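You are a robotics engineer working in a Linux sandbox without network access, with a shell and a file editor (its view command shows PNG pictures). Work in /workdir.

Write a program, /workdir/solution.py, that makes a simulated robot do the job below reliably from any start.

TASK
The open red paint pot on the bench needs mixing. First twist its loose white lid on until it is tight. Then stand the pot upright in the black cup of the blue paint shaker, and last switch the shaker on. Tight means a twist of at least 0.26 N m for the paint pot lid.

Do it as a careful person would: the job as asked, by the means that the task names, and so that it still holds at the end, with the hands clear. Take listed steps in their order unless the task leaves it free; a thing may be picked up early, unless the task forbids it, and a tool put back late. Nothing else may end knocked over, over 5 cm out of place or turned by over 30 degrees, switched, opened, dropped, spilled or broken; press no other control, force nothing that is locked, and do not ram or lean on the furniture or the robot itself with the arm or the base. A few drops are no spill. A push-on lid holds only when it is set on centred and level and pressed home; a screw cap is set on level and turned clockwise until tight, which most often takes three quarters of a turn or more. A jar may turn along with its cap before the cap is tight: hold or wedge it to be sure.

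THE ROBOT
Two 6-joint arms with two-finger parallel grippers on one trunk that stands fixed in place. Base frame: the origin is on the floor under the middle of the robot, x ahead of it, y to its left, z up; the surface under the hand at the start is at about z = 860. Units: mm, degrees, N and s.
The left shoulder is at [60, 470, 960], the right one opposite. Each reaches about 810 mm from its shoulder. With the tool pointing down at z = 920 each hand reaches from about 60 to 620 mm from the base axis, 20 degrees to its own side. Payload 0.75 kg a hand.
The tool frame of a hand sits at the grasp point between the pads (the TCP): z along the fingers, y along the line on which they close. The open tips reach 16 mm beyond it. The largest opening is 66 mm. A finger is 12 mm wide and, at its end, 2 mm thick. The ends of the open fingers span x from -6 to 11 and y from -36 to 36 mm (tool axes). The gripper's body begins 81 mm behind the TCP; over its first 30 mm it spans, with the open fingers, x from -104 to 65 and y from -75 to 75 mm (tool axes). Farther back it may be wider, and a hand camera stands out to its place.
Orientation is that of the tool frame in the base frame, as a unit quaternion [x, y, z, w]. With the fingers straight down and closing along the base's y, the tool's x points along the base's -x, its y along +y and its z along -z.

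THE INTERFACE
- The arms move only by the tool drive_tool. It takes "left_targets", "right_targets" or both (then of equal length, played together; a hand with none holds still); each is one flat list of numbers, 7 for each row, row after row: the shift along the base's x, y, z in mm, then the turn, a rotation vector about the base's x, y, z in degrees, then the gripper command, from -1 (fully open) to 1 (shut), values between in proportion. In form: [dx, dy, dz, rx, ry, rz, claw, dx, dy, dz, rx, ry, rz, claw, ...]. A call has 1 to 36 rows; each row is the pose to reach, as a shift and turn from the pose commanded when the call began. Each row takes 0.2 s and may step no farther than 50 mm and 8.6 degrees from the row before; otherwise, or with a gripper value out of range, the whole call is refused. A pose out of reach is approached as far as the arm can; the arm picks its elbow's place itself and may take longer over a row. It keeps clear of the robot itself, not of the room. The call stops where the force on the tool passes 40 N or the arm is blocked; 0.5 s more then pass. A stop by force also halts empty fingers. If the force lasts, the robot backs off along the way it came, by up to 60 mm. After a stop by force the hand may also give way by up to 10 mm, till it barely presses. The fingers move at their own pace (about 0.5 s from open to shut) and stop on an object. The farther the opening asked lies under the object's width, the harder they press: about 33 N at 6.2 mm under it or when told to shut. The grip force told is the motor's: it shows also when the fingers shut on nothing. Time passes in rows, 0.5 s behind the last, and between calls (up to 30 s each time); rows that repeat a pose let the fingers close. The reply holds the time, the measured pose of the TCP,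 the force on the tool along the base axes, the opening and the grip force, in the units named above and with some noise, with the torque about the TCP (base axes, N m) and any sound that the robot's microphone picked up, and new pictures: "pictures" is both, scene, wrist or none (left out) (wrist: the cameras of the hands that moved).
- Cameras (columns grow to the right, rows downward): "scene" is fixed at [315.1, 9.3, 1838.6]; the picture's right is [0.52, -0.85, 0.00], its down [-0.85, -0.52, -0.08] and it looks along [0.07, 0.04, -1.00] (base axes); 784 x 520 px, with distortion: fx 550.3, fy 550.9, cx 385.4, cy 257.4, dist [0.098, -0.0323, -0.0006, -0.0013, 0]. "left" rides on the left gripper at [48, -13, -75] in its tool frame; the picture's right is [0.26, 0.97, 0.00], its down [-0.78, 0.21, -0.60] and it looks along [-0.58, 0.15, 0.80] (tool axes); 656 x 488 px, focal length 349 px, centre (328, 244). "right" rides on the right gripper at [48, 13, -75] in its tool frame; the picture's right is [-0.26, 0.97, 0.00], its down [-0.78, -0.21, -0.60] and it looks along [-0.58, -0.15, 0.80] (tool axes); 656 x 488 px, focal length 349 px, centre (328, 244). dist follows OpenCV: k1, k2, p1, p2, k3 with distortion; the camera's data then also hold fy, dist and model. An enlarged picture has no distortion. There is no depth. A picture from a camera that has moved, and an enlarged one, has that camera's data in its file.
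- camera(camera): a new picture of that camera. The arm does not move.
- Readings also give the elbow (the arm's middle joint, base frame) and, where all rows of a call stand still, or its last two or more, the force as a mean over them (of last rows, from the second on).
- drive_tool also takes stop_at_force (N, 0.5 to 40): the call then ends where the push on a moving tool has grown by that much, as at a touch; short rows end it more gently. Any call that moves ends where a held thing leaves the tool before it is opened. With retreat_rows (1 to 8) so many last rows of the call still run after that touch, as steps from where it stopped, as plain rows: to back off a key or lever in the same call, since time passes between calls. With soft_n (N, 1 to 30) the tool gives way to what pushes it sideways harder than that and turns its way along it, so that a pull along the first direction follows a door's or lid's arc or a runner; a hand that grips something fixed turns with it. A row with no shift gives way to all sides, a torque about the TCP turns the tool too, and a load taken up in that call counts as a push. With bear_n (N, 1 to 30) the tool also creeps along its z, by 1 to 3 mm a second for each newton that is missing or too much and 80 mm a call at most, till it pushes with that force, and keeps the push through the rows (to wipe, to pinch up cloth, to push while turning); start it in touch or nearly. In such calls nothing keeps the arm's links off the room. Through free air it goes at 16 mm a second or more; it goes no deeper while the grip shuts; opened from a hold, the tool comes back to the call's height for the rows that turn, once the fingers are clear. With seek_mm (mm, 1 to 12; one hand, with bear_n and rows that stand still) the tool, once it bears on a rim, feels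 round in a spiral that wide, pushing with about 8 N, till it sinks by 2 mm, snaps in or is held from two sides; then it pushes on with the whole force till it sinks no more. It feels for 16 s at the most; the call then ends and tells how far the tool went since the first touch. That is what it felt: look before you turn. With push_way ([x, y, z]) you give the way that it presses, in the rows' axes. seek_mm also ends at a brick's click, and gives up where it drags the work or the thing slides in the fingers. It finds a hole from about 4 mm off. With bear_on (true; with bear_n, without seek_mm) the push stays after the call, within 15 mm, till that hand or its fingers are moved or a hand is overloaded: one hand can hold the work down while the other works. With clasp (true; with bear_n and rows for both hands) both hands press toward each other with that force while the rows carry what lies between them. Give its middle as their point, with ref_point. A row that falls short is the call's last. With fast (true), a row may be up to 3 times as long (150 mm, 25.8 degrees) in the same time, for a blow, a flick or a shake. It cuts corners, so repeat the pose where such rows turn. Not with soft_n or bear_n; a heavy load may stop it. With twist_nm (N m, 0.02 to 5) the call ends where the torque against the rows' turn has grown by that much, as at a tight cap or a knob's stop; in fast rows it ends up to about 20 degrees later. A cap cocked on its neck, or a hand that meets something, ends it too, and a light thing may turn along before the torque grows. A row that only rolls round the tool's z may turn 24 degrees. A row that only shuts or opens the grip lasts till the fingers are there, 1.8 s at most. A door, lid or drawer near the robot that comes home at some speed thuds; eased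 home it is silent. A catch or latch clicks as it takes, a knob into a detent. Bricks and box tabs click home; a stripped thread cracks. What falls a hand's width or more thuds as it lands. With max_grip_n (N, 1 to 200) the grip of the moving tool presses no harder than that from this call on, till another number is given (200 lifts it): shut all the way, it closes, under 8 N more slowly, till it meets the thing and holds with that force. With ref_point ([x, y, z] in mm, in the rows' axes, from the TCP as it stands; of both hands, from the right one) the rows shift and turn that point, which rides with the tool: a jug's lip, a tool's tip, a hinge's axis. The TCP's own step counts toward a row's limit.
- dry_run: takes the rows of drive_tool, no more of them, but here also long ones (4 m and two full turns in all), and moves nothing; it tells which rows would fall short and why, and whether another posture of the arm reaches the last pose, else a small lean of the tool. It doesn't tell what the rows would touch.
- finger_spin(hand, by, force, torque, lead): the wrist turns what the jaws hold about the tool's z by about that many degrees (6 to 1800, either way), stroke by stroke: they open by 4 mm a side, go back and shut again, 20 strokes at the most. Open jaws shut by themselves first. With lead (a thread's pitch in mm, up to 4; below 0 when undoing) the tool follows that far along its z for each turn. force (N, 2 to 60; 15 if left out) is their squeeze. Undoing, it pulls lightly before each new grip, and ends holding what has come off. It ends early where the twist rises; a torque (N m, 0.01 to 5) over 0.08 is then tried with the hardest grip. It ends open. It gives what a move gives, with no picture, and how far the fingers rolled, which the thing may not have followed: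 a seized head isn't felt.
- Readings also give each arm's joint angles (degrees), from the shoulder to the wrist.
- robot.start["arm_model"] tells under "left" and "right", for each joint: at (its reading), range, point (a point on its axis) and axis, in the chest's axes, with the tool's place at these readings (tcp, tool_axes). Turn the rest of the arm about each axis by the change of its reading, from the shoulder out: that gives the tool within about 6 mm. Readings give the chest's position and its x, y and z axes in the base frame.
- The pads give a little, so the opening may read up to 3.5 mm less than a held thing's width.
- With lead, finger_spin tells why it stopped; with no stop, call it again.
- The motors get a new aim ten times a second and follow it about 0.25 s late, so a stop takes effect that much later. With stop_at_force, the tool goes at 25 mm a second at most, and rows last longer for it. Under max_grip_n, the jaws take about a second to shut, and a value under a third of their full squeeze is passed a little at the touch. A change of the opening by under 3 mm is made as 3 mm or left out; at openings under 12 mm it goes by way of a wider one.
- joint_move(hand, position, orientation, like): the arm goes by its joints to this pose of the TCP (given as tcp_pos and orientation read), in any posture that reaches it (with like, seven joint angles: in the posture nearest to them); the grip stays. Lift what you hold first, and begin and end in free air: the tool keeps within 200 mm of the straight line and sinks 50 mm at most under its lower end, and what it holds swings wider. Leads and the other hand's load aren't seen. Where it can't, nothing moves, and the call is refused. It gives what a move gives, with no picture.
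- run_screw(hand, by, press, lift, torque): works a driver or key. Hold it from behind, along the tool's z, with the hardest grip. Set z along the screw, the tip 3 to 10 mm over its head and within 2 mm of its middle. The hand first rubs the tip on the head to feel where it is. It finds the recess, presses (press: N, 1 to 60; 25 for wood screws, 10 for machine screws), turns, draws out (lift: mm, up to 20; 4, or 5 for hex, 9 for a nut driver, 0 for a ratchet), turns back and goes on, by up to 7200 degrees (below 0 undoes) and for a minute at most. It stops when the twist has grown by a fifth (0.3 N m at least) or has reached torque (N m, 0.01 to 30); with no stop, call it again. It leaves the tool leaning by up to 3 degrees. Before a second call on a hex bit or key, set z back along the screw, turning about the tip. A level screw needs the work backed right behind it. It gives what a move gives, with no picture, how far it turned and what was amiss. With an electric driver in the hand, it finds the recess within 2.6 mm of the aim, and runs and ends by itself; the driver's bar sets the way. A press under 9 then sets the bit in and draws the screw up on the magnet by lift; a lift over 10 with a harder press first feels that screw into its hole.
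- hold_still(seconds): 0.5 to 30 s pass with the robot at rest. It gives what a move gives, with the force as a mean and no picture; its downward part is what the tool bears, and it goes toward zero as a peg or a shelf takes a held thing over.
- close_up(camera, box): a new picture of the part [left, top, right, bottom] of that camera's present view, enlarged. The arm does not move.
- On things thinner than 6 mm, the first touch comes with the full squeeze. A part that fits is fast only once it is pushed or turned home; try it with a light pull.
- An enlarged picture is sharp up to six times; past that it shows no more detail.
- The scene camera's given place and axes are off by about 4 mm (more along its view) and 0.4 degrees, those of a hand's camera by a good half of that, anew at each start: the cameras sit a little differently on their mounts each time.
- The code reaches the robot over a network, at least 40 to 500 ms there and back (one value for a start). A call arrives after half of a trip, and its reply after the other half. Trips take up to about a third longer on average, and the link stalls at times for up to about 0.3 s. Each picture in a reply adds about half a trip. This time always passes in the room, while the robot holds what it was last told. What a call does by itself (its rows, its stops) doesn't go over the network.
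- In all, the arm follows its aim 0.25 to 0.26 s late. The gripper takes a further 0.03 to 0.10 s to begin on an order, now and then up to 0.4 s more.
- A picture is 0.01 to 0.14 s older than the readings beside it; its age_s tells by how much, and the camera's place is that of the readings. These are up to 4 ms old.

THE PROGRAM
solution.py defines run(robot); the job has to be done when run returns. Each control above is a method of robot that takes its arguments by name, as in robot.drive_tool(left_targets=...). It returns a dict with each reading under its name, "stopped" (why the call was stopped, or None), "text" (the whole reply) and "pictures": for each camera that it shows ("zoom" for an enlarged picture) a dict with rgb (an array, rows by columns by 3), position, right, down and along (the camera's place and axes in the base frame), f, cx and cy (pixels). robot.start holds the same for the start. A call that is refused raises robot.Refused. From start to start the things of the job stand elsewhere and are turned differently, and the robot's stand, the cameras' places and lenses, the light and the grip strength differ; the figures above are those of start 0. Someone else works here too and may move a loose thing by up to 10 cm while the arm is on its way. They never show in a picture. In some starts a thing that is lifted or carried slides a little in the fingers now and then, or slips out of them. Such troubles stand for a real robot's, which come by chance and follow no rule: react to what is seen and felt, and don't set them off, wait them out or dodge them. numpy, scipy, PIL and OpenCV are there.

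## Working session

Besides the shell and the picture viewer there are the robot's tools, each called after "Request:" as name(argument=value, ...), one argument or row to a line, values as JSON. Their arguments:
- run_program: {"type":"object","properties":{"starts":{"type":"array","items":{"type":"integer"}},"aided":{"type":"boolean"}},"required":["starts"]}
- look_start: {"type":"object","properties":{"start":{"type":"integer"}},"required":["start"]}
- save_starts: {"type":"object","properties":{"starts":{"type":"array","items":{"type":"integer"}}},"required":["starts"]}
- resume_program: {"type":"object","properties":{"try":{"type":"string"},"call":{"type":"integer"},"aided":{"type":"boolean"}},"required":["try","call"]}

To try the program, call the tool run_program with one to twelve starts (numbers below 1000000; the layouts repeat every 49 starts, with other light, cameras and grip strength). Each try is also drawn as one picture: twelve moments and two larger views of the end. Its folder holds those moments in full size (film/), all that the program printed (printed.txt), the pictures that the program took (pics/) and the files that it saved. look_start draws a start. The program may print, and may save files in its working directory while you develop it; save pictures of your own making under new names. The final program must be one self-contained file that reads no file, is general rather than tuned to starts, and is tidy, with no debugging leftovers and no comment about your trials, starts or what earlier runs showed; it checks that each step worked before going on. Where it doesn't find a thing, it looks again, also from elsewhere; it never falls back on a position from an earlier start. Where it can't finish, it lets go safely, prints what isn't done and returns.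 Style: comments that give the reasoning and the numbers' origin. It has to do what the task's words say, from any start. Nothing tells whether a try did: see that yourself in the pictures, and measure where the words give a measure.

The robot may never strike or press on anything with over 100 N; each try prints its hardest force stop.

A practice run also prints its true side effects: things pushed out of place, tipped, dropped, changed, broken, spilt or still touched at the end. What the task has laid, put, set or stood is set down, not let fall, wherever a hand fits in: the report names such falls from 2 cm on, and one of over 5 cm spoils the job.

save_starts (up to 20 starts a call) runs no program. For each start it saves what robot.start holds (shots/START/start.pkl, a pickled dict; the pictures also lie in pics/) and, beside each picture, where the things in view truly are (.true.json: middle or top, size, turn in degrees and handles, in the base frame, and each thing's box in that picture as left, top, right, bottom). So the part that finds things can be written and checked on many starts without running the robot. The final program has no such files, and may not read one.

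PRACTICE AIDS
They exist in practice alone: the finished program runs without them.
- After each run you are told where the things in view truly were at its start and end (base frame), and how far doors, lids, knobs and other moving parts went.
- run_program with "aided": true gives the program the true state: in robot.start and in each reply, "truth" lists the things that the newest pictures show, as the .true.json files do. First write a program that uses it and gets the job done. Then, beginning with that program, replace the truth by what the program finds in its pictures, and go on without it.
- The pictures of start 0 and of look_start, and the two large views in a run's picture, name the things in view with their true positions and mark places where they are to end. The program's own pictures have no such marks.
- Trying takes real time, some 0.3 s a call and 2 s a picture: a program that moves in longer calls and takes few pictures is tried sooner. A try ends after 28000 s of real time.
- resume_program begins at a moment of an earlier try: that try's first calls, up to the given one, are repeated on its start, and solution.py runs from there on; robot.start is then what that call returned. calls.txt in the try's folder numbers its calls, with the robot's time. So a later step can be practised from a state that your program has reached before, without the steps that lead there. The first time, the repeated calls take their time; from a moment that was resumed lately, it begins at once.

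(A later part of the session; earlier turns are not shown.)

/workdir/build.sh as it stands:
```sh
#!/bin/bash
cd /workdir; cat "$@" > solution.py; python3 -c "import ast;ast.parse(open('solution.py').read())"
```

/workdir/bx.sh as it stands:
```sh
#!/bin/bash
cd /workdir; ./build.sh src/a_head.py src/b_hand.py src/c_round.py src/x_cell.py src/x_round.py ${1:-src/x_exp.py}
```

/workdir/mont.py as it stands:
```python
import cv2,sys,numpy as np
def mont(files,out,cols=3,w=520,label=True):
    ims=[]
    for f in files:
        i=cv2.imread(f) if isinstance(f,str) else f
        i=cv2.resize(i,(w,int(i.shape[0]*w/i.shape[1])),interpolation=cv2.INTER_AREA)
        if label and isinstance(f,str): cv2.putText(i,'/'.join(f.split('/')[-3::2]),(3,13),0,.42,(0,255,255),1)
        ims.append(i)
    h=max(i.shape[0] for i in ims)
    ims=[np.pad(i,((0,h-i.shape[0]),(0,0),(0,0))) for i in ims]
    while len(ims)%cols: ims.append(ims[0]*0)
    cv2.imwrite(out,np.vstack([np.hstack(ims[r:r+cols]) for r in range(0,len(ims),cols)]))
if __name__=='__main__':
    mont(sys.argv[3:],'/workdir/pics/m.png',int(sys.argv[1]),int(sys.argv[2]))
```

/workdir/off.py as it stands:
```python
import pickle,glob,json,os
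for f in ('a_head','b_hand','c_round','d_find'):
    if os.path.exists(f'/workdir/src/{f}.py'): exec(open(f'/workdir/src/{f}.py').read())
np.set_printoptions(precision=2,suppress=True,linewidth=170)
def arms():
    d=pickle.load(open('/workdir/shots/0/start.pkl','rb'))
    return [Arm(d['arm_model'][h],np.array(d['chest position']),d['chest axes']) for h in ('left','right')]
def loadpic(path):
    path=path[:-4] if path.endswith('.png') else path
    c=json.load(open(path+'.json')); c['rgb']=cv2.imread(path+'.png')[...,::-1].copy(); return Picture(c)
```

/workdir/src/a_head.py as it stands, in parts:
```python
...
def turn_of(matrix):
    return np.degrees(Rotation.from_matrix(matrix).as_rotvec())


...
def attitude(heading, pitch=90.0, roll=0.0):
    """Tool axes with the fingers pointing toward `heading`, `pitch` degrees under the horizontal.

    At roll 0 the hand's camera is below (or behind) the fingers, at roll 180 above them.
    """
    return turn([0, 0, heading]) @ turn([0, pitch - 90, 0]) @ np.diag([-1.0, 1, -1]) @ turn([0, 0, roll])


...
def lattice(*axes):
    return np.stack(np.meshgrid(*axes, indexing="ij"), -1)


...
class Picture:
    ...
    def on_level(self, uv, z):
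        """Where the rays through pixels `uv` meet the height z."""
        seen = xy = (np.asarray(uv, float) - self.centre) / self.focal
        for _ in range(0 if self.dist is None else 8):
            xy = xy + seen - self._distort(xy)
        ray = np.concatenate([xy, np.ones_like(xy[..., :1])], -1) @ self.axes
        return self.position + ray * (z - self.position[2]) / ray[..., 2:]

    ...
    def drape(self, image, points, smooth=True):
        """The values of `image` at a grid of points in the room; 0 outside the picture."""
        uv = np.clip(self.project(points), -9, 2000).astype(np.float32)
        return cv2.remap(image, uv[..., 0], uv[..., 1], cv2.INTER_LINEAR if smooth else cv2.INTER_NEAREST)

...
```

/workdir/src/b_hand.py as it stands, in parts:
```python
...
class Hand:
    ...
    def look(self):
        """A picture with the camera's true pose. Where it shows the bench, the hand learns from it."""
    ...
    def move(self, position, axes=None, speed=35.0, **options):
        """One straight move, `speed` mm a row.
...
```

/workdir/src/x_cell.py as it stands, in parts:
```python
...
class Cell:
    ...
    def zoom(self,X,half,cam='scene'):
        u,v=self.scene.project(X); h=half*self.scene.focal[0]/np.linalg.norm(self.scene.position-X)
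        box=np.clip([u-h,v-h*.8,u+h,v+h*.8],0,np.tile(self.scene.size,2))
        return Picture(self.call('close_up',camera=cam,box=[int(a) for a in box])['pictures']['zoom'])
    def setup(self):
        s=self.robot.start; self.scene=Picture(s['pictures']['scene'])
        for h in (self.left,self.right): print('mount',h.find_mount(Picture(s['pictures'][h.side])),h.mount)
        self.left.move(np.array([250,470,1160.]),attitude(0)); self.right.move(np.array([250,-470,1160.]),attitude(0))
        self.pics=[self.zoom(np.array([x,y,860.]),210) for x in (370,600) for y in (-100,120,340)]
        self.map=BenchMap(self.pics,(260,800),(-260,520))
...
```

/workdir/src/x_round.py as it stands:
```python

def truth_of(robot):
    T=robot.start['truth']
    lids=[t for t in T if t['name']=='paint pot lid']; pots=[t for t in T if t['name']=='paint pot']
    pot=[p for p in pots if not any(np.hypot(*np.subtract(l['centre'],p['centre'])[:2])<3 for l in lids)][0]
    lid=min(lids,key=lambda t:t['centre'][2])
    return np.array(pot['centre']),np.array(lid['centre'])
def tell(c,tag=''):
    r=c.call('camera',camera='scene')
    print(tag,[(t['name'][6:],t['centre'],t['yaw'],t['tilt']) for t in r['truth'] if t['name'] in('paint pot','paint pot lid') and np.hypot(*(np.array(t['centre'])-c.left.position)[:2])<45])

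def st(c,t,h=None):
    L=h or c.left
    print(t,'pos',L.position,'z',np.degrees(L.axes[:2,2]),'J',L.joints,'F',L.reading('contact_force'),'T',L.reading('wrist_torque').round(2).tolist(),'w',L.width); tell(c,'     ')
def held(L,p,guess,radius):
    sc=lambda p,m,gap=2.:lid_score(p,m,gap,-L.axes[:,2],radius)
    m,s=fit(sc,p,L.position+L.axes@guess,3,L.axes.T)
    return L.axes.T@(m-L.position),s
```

```bash
cd /workdir && cut -c1-260 runs/025_start0/printed.txt | head -50; ls runs/025_start0/pics
```

```text
  [2 drive_tool] ['stops so far: 1, the hardest at 40 N', 'stopped in row 8 (left hand): the force on the tool passed its limit at 40 N (the readings are from after the stop) (hand on the other arm); the commanded pose is now the measured one']
[  48.4   41.1    0.    42.5  -22.4   78.3 -120.3]
  [3 drive_tool] ['stops so far: 2, the hardest at 40 N', 'stopped in row 3 (left hand): the force on the tool passed its limit at 40 N (the readings are from after the stop) (hand on the other arm); the commanded pose is now the measured one']
[  48.1   42.1    0.    39.8  -23.2   81.3 -116.4]
  [4 drive_tool] ['stops so far: 3, the hardest at 40 N', 'stopped in row 3 (left hand): the force on the tool passed its limit at 40 N (the readings are from after the stop) (hand on the other arm); the commanded pose is now the measured one']
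[  47.5   43.4    0.    36.9  -22.9   83.9 -111.9] True [-2.5 -6.9  2. ] [ 1.1 -2.6 -0.9]
  [7 drive_tool] ['stops so far: 4, the hardest at 40 N', 'stopped in row 3 (left hand): the force on the tool passed its limit at 40 N (the readings are from after the stop) (hand on the other arm); the commanded pose is now the measured one']
  [8 drive_tool] ['stops so far: 5, the hardest at 40 N', 'stopped in row 3 (left hand): the force on the tool passed its limit at 40 N (the readings are from after the stop) (hand on the other arm); the commanded pose is now the measured one']
  [9 drive_tool] ['left hand out of reach, approached as far as the arm can: row 7 (row 7: the arm is stretched; short by 6.0 mm and 7.0 degrees)', 'stops so far: 5, the hardest at 40 N']
  [10 drive_tool] ['stops so far: 5, the hardest at 40 N']
  [11 drive_tool] ['stops so far: 5, the hardest at 40 N']
  [12 drive_tool] ['stops so far: 5, the hardest at 40 N']
[ 50.3  46.5   0.   52.4 -21.1  54.7  57.3] True [-3.1 -9.   3.1] [ 0.8 -2.4 -1.9] [331.7 153.6]
dumped s9.pkl at call 13
  [14 drive_tool] ['stops so far: 5, the hardest at 40 N']
  [15 drive_tool] ['stops so far: 5, the hardest at 40 N']
  [16 drive_tool] ["left hand out of reach, approached as far as the arm can: row 3 (row 3: the arm can't take that pose from this posture; short by 3.0 mm and 7.0 degrees)", 'stops so far: 5, the hardest at 40 N']
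  [17 drive_tool] ["left hand out of reach, approached as far as the arm can: row 1 (row 1: the arm can't take that pose from this posture; short by 2.0 mm and 5.0 degrees)", 'stops so far: 5, the hardest at 40 N']
  [18 drive_tool] ["left hand out of reach, approached as far as the arm can: row 1 (row 1: the arm can't take that pose from this posture; short by 2.0 mm and 6.0 degrees)", 'stops so far: 5, the hardest at 40 N']
  [19 drive_tool] ["left hand out of reach, approached as far as the arm can: row 1 (row 1: the arm can't take that pose from this posture; short by 3.0 mm and 6.0 degrees)", 'stops so far: 5, the hardest at 40 N']
[ 44.5  38.3   0.   84.  -23.3   1.   55.4] True [ -6.3 -12.5   3.2] [ 0.7 -1.5 -3. ] [333.  205.6]
at pos [520.2   0.5 891.4] J [ 44.5  38.3   0.   84.  -23.3   1.   55.4] F [  8.6 -14.3  -7.9] w 34.2 [(-0.0, [530.0, 2.0, 887.0])]
  [22 drive_tool] ['stops so far: 5, the hardest at 40 N']
shut pos [521.6   2.3 891.3] J [ 44.3  38.3   0.   83.9 -12.7   1.4  45. ] F [  9.8 -13.2  -1.3] w 14.0 [(7.0, [529.0, 1.0, 889.0])]
  [25 drive_tool] ['stops so far: 5, the hardest at 40 N']
up pos [520.5   4.5 892.5] J [44.2 38.1  0.  84.   2.   1.6 30.4] F [ 14.8 -14.1  -4.4] w 14.0 [(8.9, [528.0, 2.0, 890.0])]
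  [27 drive_tool] ['stops so far: 5, the hardest at 40 N']
up pos [519.4   4.7 893.8] J [44.1 37.8  0.  84.   9.   2.5 23.4] F [ 8.9 -6.4 -4.5] w 14.0 [(12.1, [528.0, 3.0, 891.0])]
  [29 drive_tool] ['stops so far: 5, the hardest at 40 N']
up pos [519.2   4.7 894.2] J [44.1 37.7  0.  83.8  9.2  3.1 23.1] F [10.9 -8.2 -4.6] w 14.1 [(13.6, [527.0, 3.0, 891.0])]
  [31 drive_tool] ['stops so far: 5, the hardest at 40 N']
up pos [519.4   5.3 894.5] J [44.  37.7  0.  83.6  8.9  3.7 23.5] F [ 10.1  -6.3 -13.4] w 14.1 [(15.3, [527.0, 3.0, 892.0])]
  [33 drive_tool] ['stops so far: 5, the hardest at 40 N']
up pos [518.8   5.3 896.1] J [44.  37.4  0.  83.4  9.5  4.5 23.1] F [  4.5  -5.  -12.9] w 14.2 [(20.0, [527.0, 3.0, 893.0])]
  [36 drive_tool] ['heard: click', 'stops so far: 5, the hardest at 40 N']
open pos [518.2   3.  904.8] J [44.3 36.6  0.  83.4  7.7  4.4 24.1] F [ 6.3 -4.  -6.9] w 34.2 [(40.0, [528.0, 3.0, 899.0])]
  [38 drive_tool] ["left hand out of reach, approached as far as the arm can: row 1 (row 1: the arm can't take that pose from this posture; short by 8.0 mm and 6.0 degrees)", 'stops so far: 5, the hardest at 40 N']
away pos [516.6   2.8 908. ] J [44.3 36.4  0.  83.3 13.8  4.4 18.2] F [11.4 -8.9 -5.6] w 34.2 [(39.9, [528.0, 3.0, 899.0])]
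  [42 hold_still] ['stops so far: 5, the hardest at 40 N']
clock: 227.2
left_tcp_pos: [524.4, 12.4, 906.8]
left_orientation: [0.097, 0.877, -0.297, 0.365]
left_contact_force: [9.1, -7.9, -6.6]
left_mean force: [9.91, -8.54, -6.11]
left_wrist_torque: [0.27, 0.28, -0.11]
left_width: 34.2
left_finger_force: 0.1
left_joint angles: [44.3, 36.3, 0.0, 83.4, 13.9, 4.3, 18.2]
left_elbow: [221.9, 312.9, 1166.0]
right_tcp_pos: [357.3, 2.1, 1068.7]
192_scene.json
192_scene.png
197_left.json
197_left.png
198_zoom.json
198_zoom.png
206_left.json
206_left.png
214_left.json
214_left.png
215_scene.json
215_scene.png
217_scene.json
217_scene.png
218_left.json
218_left.png
220_scene.json
220_scene.png
222_scene.json
222_scene.png
224_scene.json
224_scene.png
226_scene.json
226_scene.png
228_scene.json
228_scene.png
229_left.json
229_left.png
231_scene.json
231_scene.png
233_left.json
233_left.png
234_scene.json
234_scene.png
235_zoom.json
235_zoom.png
```

View /workdir/runs/025_start0/film.png

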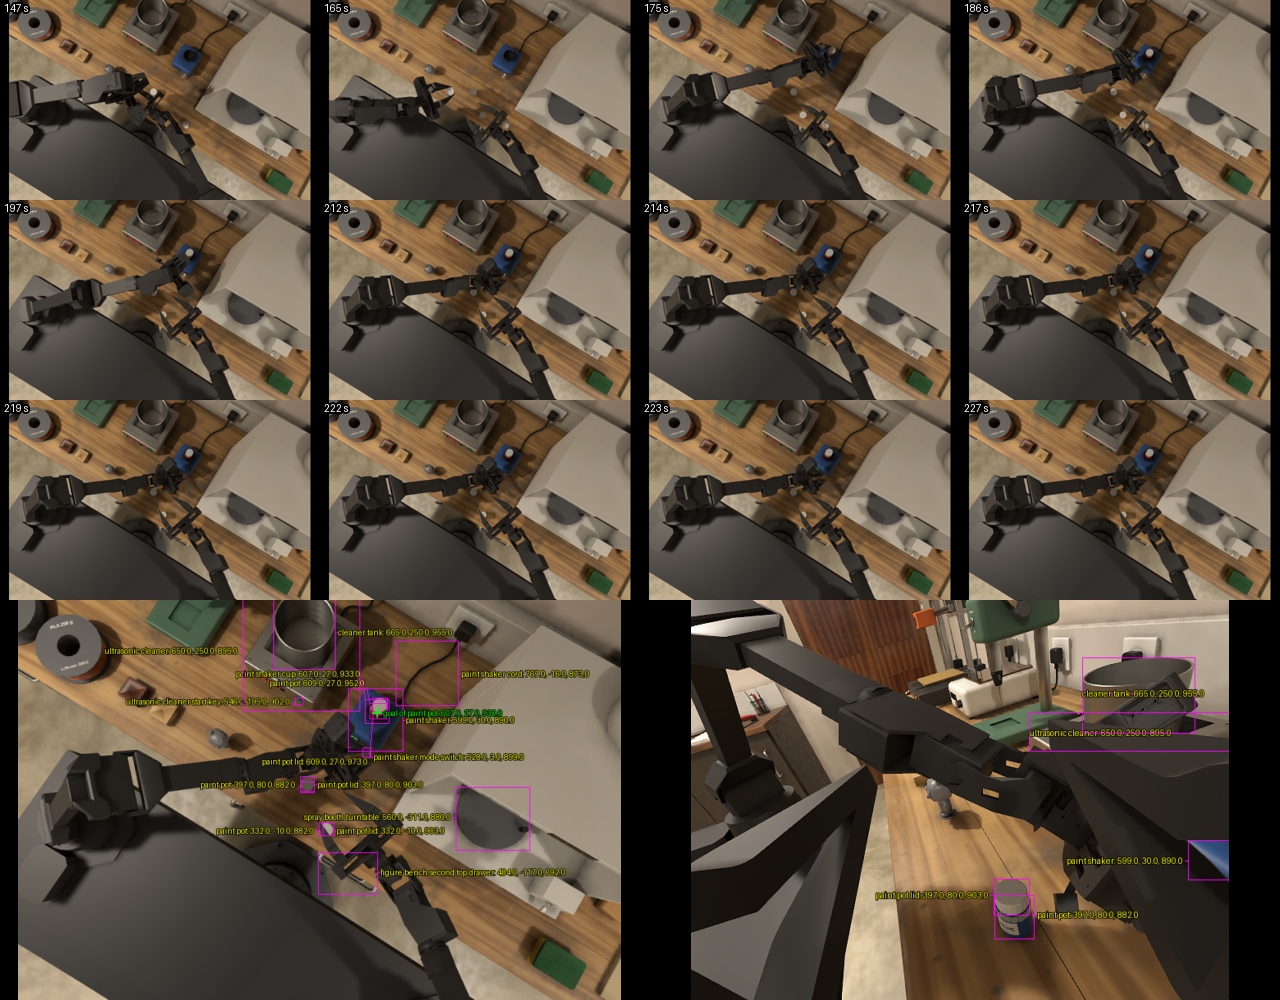

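```bash
cd /workdir && python3 mont.py 2 700 runs/025_start0/pics/{206_left,214_left,229_left,235_zoom}.png
```

```text
(no output)
```

View /workdir/pics/m.png

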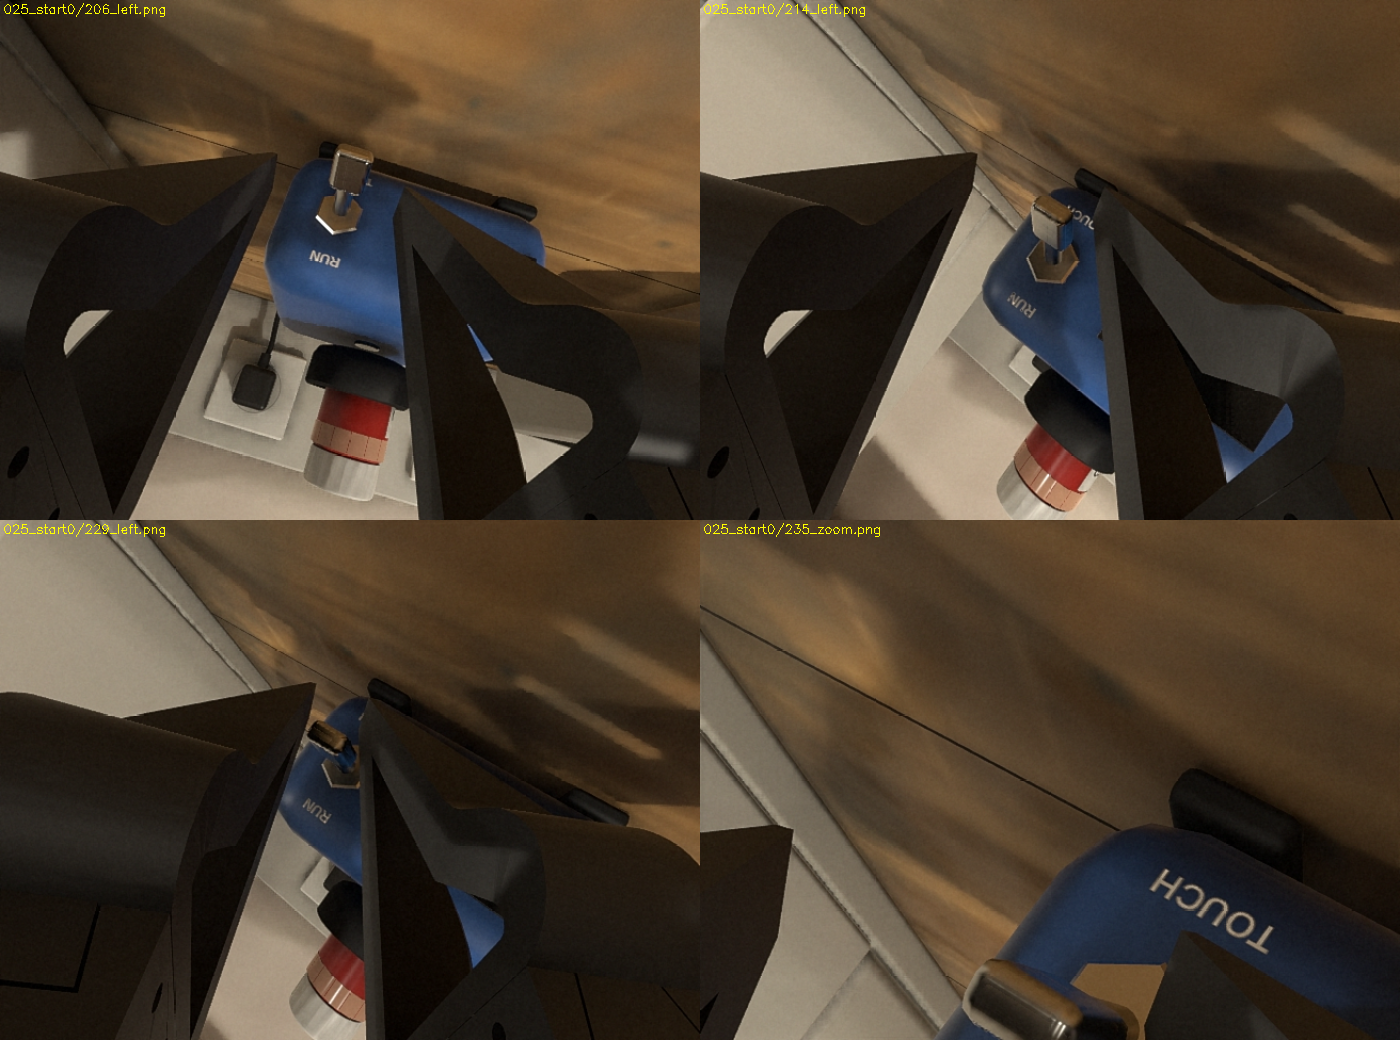

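```bash
cd /workdir && for r in 021 022 023; do echo "=== $r"; sed -n '/^def run/,$p' runs/${r}_start0/solution.py; cut -c1-200 runs/${r}_start0/printed.txt | grep -v "^      \[" | head -34; done
```

```text
=== 021
def run(robot):
    c=Cell(robot); L,R=c.left,c.right
    pot,lid=truth_of(robot)
    c.setup()
    D=attitude(-60)
    L.opening=46
    L.move(lid+[0,0,110],D); L.look(); L.move(lid+[0,0,60],D); p=L.look()
    g,sc=fit(lid_score,p,np.r_[lid[:2],866.5],12); print('lid',g,sc,lid)
    L.settle(np.r_[g[:2],900],D); p=L.look(); g,sc=fit(lid_score,p,g,6); print('lid',g,sc)
    L.settle(np.r_[g[:2],876.5],D,speed=8,height=.8); L.grip(0); st(c,'grip')
    p=L.look(); g,sc=fit(lid_score,p,g,4)
    x=climb(lambda x:lid_score(p,g+[x[0],x[1],0],1.,UP,x[2]),np.array([0,0,15.]),.3); g=g+[x[0],x[1],0]; rad=x[2]
    off=L.axes.T@(g-L.position); print('off',off,rad,L.fresh)
    L.move(L.position+[0,0,90],D); 
    H=-15-L.solve(pot+[0,0,60],attitude(0))[0][0]; D=attitude(H)
    L.move(np.r_[pot[:2],965]+D[:,0]*-12,D); p=L.look(); m,sc=fit(mouth_score,p,np.r_[pot[:2],904],12); off,_=held(L,p,off+[0,0,1],rad); print('pot',m,sc,pot,off)
    aim=np.r_[m[:2],906]-D@off
    L.settle(aim+[0,0,10],D,speed=15,across=1.2,height=2); p=L.look();  off,_=held(L,p,off,rad); aim=np.r_[m[:2],906]-L.axes@off
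    n=c.n; L.centre(aim,.45); print(c.n-n); st(c,'hover')
    n=c.n; print(L.lower(aim[2],1.2),c.n-n,L.position-aim); st(c,'down')
    L.roll(150,step=12); st(c,'turn')
    L.move(L.position+[0,0,25],attitude(H-150),speed=6); st(c,'lift'); L.look()
    M=np.array([340,140,1045.])
    D=attitude(100); L.move(np.r_[L.position[:2],1000],attitude(H-150)); L.move(M+[0,0,42],attitude(-50));  L.move(M+[0,0,42],D); L.look(); L.settle(M+[0,0,42],D); st(c,'meet')
    dump(c,'s2.pkl',off=off,rad=rad,D=D,M=M)
    A=attitude(80,0,180)
    P=M-110*A[:,2]
    q,miss=R.solve(P,A,np.array([50,19,0,108,130,49,37.])); print(q,miss)
    r=c.call('joint_move',hand='right',position=P.tolist(),orientation=Rotation.from_matrix(A).as_quat().tolist(),like=q.tolist()); print(R.joints,R.miss(P,A))
    R.aim=A
    R.look(); print(R.fresh,R.shift,turn_of(R.tilt)); c.call('camera',camera='scene')
    dump(c,'s3.pkl',off=off,rad=rad,D=D,M=M)
mount 0.93761295 [ 47.2  -7.7 -75.7]
mount 0.9189696 [ 50.9  14.2 -76.4]
lid [449.6 198.6 866.5] 0.9699678421020508 [450. 200. 866.]
lid [449.5 198.8 866.5] 0.956611692905426
grip pos [449.1 198.5 876.5] z [-0.3  0.1] J [ 33.3  29.3   0.   83.1   2.8  69.  -25.7] F [ 4.4 -3.7  0.1] T [0.1, 0.01, -0.01] w 28.5
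off [-0.   0.3 10.2] 14.641492512939315 True
pot [321.1  73.  904. ] 0.9651200175285339 [321.  74. 882.] [-0.1  0.6 12.2]
4
hover pos [321.2  72.9 928.5] z [ 0.1 -0.1] J [ 55.2  25.4   0.   79.2   2.6  76.3 -14.7] F [ 0.8 -3.6 -0.5] T [-0.06, 0.04, 0.0] w 28.3
True 3 [-0.3  1.   0.3]
down pos [320.6  73.7 919. ] z [-0.7  0.9] J [ 55.2  26.6   0.   79.2   2.6  76.3 -14.7] F [-9.9 13.4  1.4] T [-0.33, -0.21, 0.01] w 28.3
turn pos [322.5  75.1 918.7] z [-0.2  2. ] J [  55.3   27.     0.    78.6    1.6   77.2 -163.5] F [-8.5 14.7 -0.1] T [-0.4, -0.35, 0.12] w 28.3
lift pos [320.6  74.  928.7] z [-0.9  1.3] J [  55.2   26.4    0.    77.6    2.6   78.6 -164.6] F [ 2.7 -4.8 -3.8] T [-0.17, -0.2, 0.03] w 28.3
meet pos [ 340.   139.9 1086.3] z [-0.1  0.2] J [ 48.3  15.6   0.   63.8   2.5 101.8 149.1] F [ 10.  -10.2   6. ] T [0.14, 0.28, -0.06] w 28.3
dumped s2.pkl at call 55
[ 53.4  16.7   0.  111.3 141.   45.3  29.7] 0.02853020894384483
[ 53.2  17.    0.  111.3 140.5  45.4  29.5] [-0.9  0.6  2.4  0.4  0.3 -0.1]
True [ 9.6 -4.7  3.7] [ 0.9 -1.7 -1.3]
dumped s3.pkl at call 58
=== 022
def run(robot):
    c,s=resume(robot,'021_start0/s3.pkl'); L,R=c.left,c.right; off=s['off']; rad=s['rad']; D=s['D']; M=s['M']
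    A=attitude(80,0,180)
    lid=L.position+L.axes@off
    G=lid-[0,0,32]-4*A[:,2]
    R.move(G-55*A[:,2],A); R.look(); print(R.fresh,R.shift,turn_of(R.tilt))
    R.settle(G-55*A[:,2],A,across=1.5,height=2)
    R.settle(G,A,across=1,height=1.5,speed=15); R.look(); print(R.fresh,R.shift,turn_of(R.tilt),R.miss(G,A)); st(c,'before')
    R.grip(0); st(c,'gripped'); print(R.width,R.reading('contact_force'),R.position)
    L.grip(46); p=L.look(); st(c,'open'); print(held(L,p,off,rad)); R.look()
    dump(c,'s4.pkl',off=off,rad=rad,D=D,M=M)
    o,_=held(L,p,off,rad); lid=L.position+L.axes@o
    L.settle(lid+[0,0,10.5],D,across=.7); L.grip(0); st(c,'regrip')
    for i in range(14):
        r=L.roll(22,step=11,twist_nm=.33); st(c,'turn'); print('    R',R.reading('wrist_torque').round(2).tolist(),R.position)
        if r: break
    R.look()
    dump(c,'s5.pkl',off=off,rad=rad,D=D,M=M)
True [ 9.3 -4.4  3.4] [ 0.9 -1.8 -1.1]
True [ 9.2 -4.7  4.1] [ 0.8 -1.5 -1. ] [ 0.5  1.1 -0.1  0.3 -0.2 -0. ]
before pos [ 339.3  140.1 1087.6] z [ 0.2 -0.1] J [ 48.4  15.3   0.   64.    2.4 101.6 149.2] F [ 3.8 -4.4  0.9] T [0.02, 0.1, -0.04] w 28.3
gripped pos [ 339.   140.1 1087.8] z [ 0.2 -0.1] J [ 48.4  15.3   0.   64.    2.4 101.6 149.2] F [ 3.2 -4.3  1.4] T [0.1, 0.07, -0.03] w 28.3
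30.2 [2.6 3.6 1. ] [ 337.3  134.7 1041.7]
open pos [ 338.7  140.6 1088.4] z [-0.1 -0.1] J [ 48.4  15.3   0.   63.9   2.6 101.9 149.2] F [-6.6  6.8 -9.4] T [-0.31, -0.38, 0.01] w 46.3
(array([ 0.2,  0.1, 14.2]), 0.7665824294090271)
dumped s4.pkl at call 19
regrip pos [ 338.9  141.  1084.6] z [-0.1 -0.1] J [ 48.3  15.    0.   65.1   2.6 100.9 149.3] F [ 1.6 -0.3  0.2] T [-0.3, -0.39, 0.02] w 28.1
turn pos [ 338.7  140.9 1084.6] z [-0.1 -0.1] J [ 48.4  15.    0.   65.1   2.6 100.9 127.7] F [ 3.8 -4.3  0.8] T [0.02, 0.27, 0.05] w 28.1
    R [0.0, -0.11, -0.05] [ 337.   134.8 1043.4]
turn pos [ 338.7  140.9 1084.6] z [-0.1 -0.3] J [ 48.4  15.    0.   65.2   2.6 100.8 105.7] F [ 8.2 -8.7  5.9] T [0.33, 0.33, 0.04] w 28.1
    R [-0.03, -0.09, -0.04] [ 337.3  134.7 1043.6]
turn pos [ 339.2  140.8 1084.6] z [-0.2 -0.4] J [ 48.2  14.9   0.   65.2   2.9 100.7  83.3] F [-1.2  0.1  0.4] T [0.18, 0.02, 0.11] w 28.1
    R [-0.19, -0.2, 0.01] [ 337.8  134.4 1043.8]
turn pos [ 339.3  141.  1084.4] z [-0.2 -0.5] J [ 48.2  14.9   0.   65.2   2.8 100.6  61.6] F [ 1.2 -0.3 -0.1] T [-0.16, -0.09, 0.08] w 28.1
    R [-0.22, -0.19, -0.04] [ 338.1  134.2 1043.9]
turn pos [ 339.5  141.2 1084.1] z [-0.1 -0.8] J [ 48.   14.8   0.   65.5   3.  100.3  39.6] F [ 11.8 -11.5   8.5] T [0.33, 0.26, 0.07] w 28.1
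    R [-0.08, -0.11, -0.02] [ 338.3  134.1 1043.9]
turn pos [ 339.3  141.4 1084.2] z [-0.4 -0.8] J [ 47.9  14.8   0.   65.5   3.2 100.4  17.4] F [ 5.7 -4.6  1.6] T [0.25, -0.05, 0.06] w 28.1
    R [-0.2, -0.05, -0.04] [ 338.   134.2 1044.1]
turn pos [ 339.3  141.7 1084.4] z [-0.5 -1. ] J [ 47.9  14.7   0.   65.5   3.4 100.5  -4.5] F [ 2.1 -0.1 -0.2] T [0.14, -0.18, 0.13] w 28.1
    R [-0.22, -0.08, -0.05] [ 337.6  134.3 1044.5]
turn pos [ 338.8  142.2 1084.9] z [-0.8 -0.8] J [ 47.8  14.7   0.   65.5   3.5 100.8 -26.4] F [-6.3  6.8 -5.6] T [-0.23, -0.37, 0.25] w 27.9
    R [-0.28, -0.08, -0.22] [ 336.9  134.6 1044.8]
turn pos [ 338.5  142.5 1085.3] z [-0.8 -0.8] J [ 47.8  14.7   0.   65.4   3.5 101.  -48.2] F [-9.3 10.6 -9. ] T [-0.18, -0.4, 0.26] w 27.9
    R [-0.37, -0.02, -0.31] [ 336.2  134.8 1045.7]
turn pos [ 338.8  142.8 1085.7] z [-0.7 -0.7] J [ 47.8  14.7   0.   65.3   3.4 101.  -69.5] F [-10.2  11.6  -7.5] T [-0.21, -0.32, 0.49] w 27.9
    R [-0.15, -0.11, -0.41] [ 336.3  134.7 1046.1]
turn pos [ 340.5  144.3 1086.1] z [-0.4 -0.4] J [ 47.7  14.7   0.   65.2   2.9 101.1 -92. ] F [1.4 1.  0.2] T [0.02, -0.15, 0.33] w 27.9
    R [0.1, 0.0, -0.27] [ 336.   134.9 1046.2]
turn pos [ 342.7  146.2 1086.3] z [-0.1 -0.1] J [  47.5   14.7    0.    65.1    2.5  101.1 -114.2] F [-8.6 13.7 -7.2] T [-0.14, -0.4, 0.22] w 26.0
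    R [-0.08, 0.0, -0.26] [ 332.7  136.4 1046.7]
turn pos [ 339.8  143.5 1089. ] z [ 0.  -0.3] J [  48.    14.7    0.    64.7    2.7  101.4 -135.9] F [2.6 0.4 0.3] T [0.13, 0.22, 0.25] w 27.4
=== 023
def run(robot):
    c,s=resume(robot,'022_start0/s4.pkl'); L,R=c.left,c.right; off=s['off']; rad=s['rad']; D=s['D']; M=s['M']
    p=L.look(); o,_=held(L,p,off,rad); lid=L.position+L.axes@o
    L.settle(lid+[0,0,10.5],D,across=.7); L.grip(0)
    def tq():
        a=-L.reading('wrist_torque')@L.axes[:,2]; b=-R.reading('wrist_torque')[2]; return round(float(a),2),round(float(b),2)
    def rel():
        r=c.call('camera',camera='scene'); y=[t['yaw'] for t in r['truth'] if t['name'] in('paint pot','paint pot lid') and t['centre'][2]>1000]; return y
    L.roll(110); 
    for i in range(20):
        L.roll(8,rest=3); a=tq(); c.call('hold_still',seconds=1); b=tq(); print(round(L.joints[6]),a,b,L.width,rel() if i%3==0 else '')
        if b[0]>.42: break
    print(rel())
    L.grip(46); print('open',tq(),rel())
    dump(c,'s5.pkl',off=off,rad=rad,D=D,M=M)
    L.grip(0)
    for i in range(8):
        L.roll(-4,rest=3); print(round(L.joints[6]),tq(),rel())
32 (0.07, 0.04) (0.06, 0.01) 28.1 [138.0, -143.0]
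24 (0.09, 0.04) (0.06, 0.03) 28.1 
15 (0.09, 0.03) (0.07, -0.0) 28.1 
7 (0.07, 0.04) (0.08, 0.05) 28.1 [138.0, -167.0]
-1 (0.07, 0.07) (0.08, 0.07) 28.1 
-9 (0.1, 0.12) (0.1, 0.07) 28.1 
-17 (0.1, 0.1) (0.07, -0.01) 28.1 [138.0, 169.0]
-25 (0.11, 0.08) (0.06, -0.01) 28.1 
-33 (0.05, 0.08) (0.04, 0.09) 27.9 
-40 (0.14, 0.05) (0.14, 0.09) 27.9 [138.0, 145.0]
-48 (0.1, 0.14) (0.13, 0.1) 27.9 
-56 (0.1, 0.06) (0.14, 0.07) 27.9 
-64 (0.32, 0.21) (0.3, 0.18) 27.9 [138.0, 121.0]
-71 (0.44, 0.35) (0.43, 0.27) 27.9 
[138.0, 114.0]
open (0.05, -0.03) [138.0, 115.0]
dumped s5.pkl at call 42
-70 (-0.19, -0.05) [138.0, 115.0]
-66 (-0.38, -0.2) [138.0, 115.0]
-62 (-0.33, -0.19) [138.0, 120.0]
-58 (-0.17, -0.14) [138.0, 124.0]
-53 (-0.12, -0.09) [138.0, 128.0]
-49 (-0.1, -0.05) [138.0, 133.0]
-45 (-0.11, -0.09) [138.0, 136.0]
-41 (-0.1, -0.05) [138.0, 141.0]
```

```bash
cd /workdir && sed -n '/^def run/,$p' runs/020_start211/solution.py;  sed -n '/^def run/,$p' runs/017_start0/solution.py
```

```text
def run(robot):
    np.set_printoptions(precision=2,suppress=True,linewidth=200)
    c=Cell(robot); L=c.left
    P=np.array([440,130,1000.]); D=attitude(-50)
    L.move(P,D); L.move(P,D)
    def go(j,d,n):
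        q0=L.joints; p0=L.position; J=L.arm.forward(q0)[2]; s=J[:,j]*d
        L.drive([s*(k+1)/n for k in range(n)]+[s])
        dp=L.position-p0; along=dp@J[:3,j]/(J[:3,j]@J[:3,j])
        return round(along,2),round(float(np.linalg.norm(dp-along*J[:3,j])),1)
    for j in (3,5,1):
        print('J',j+1,'small',[go(j,.1,1) for k in range(12)])
        print('J',j+1,'back',[go(j,-.1,1) for k in range(12)])
        for n in (1,4): print('J',j+1,'rows',n,[go(j,d,n) for d in (.6,.6,.6,-.6,-.6,-.6)])
def run(robot):
    c=Cell(robot); rng=np.random.default_rng(1); log=[]
    for h,poses in ((c.left,[([330,80,1000],attitude(-70)),([480,200,1000],attitude(-50))]),):
      for P,A in poses:
        h.move(np.array(P,float),A)
        for i in range(36):
            q=h.arm.inverse(*h.read_pose,h.joints)[0]; J=h.arm.forward(q)[2]
            dq=rng.normal(size=7)*np.array([.2,.8,0,.5,.25,.25,.3])
            if i%6>=4: dq=last
            last=dq
            step=J@dq
            h.drive([step]*3)
            log.append((dq,h.joints,h.read_pose,h.reading('contact_force'),h.reading('wrist_torque')))
    pickle.dump(log,open('log.pkl','wb'))
```

```bash
cd /workdir && ls runs/021_start0/pics | head -8; ls runs/020_start211/pics runs/019_start105/pics | head -30; python3 - <<'E'
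exec(open('off.py').read())
from mont import mont
ims=[]
for r in ('021_start0','019_start105','020_start211'):
    fs=sorted(glob.glob(f'runs/{r}/pics/*zoom.png'))[:6]
    if not fs: continue
    ps=[loadpic(f) for f in fs]
    n=[(p.warm<-.4).sum() for p in ps]; p=ps[np.argmax(n)]; print(r,n,p.position)
    v,u=np.nonzero(p.warm<-.4); c=np.median(p.on_level(np.c_[u,v],915),0); print(c)
    g=lattice(np.arange(90,-90,-.3),np.arange(90,-90,-.3),[0])[:,:,0]+[c[0],c[1],946]
    ims.append((np.clip(p.drape(p.rgb,g)/255,0,1)**.6*255).astype(np.uint8)[...,::-1].copy())
mont(ims,'pics/m.png',3,600)
E
```

```text
000_left.json
000_left.png
000_right.json
000_right.png
000_scene.json
000_scene.png
004_zoom.json
004_zoom.png
runs/019_start105/pics:
000_left.json
000_left.png
000_right.json
000_right.png
000_scene.json
000_scene.png

runs/020_start211/pics:
000_left.json
000_left.png
000_right.json
000_right.png
000_scene.json
000_scene.png
021_start0 [np.int64(0), np.int64(14075), np.int64(0), np.int64(23118), np.int64(23543), np.int64(12)] [ 315.1    9.3 1838.6]
[584.14  29.2  915.  ]
```

View /workdir/pics/m.png

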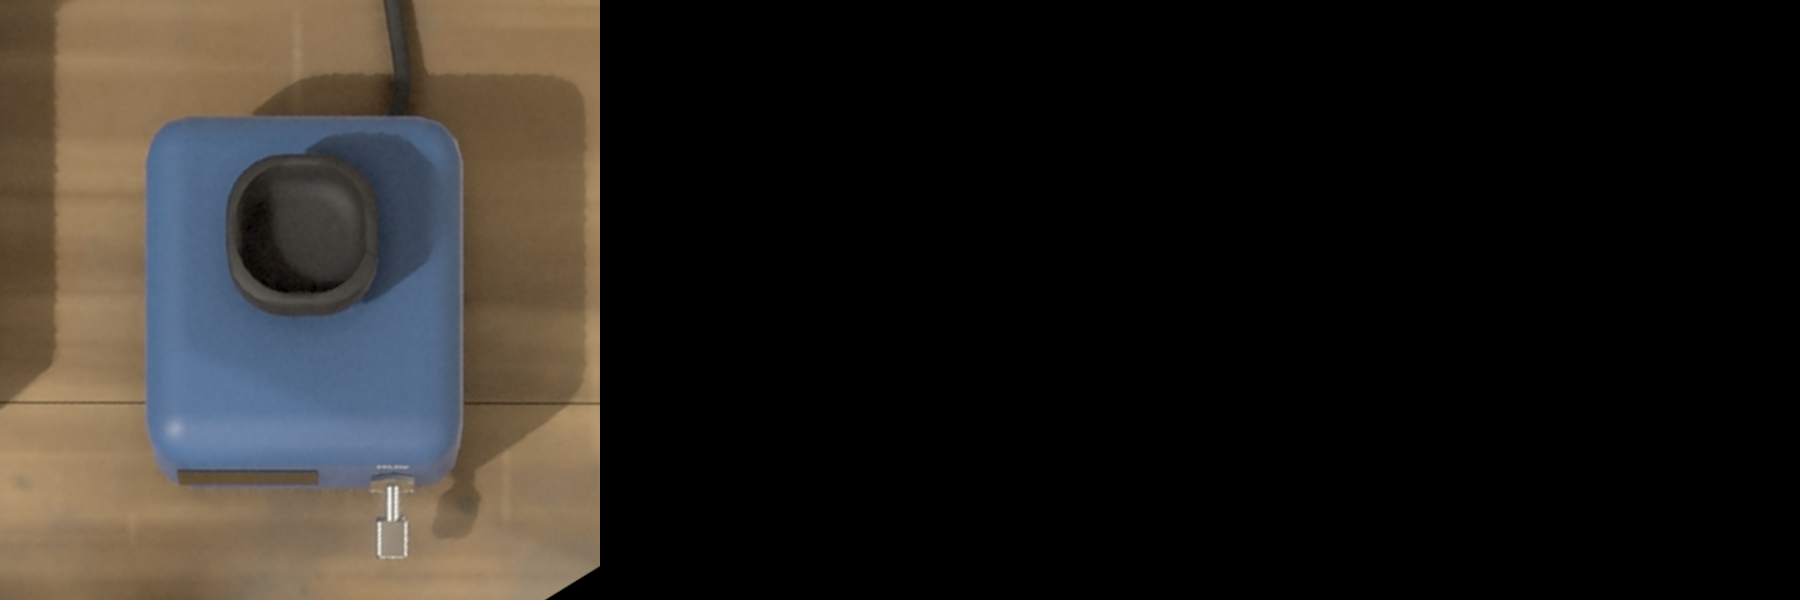

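```bash
cd /workdir && cat > src/x_exp.py <<'E'

def run(robot):
    c=Cell(robot); c.setup()
    L=c.left; L.opening=46
    L.move(np.array([420,170,1000.]),attitude(-60)); L.look(); print(L.fresh,c.map.info,L.shift,turn_of(L.tilt))
E
./bx.sh
```

```text
(no output)
```

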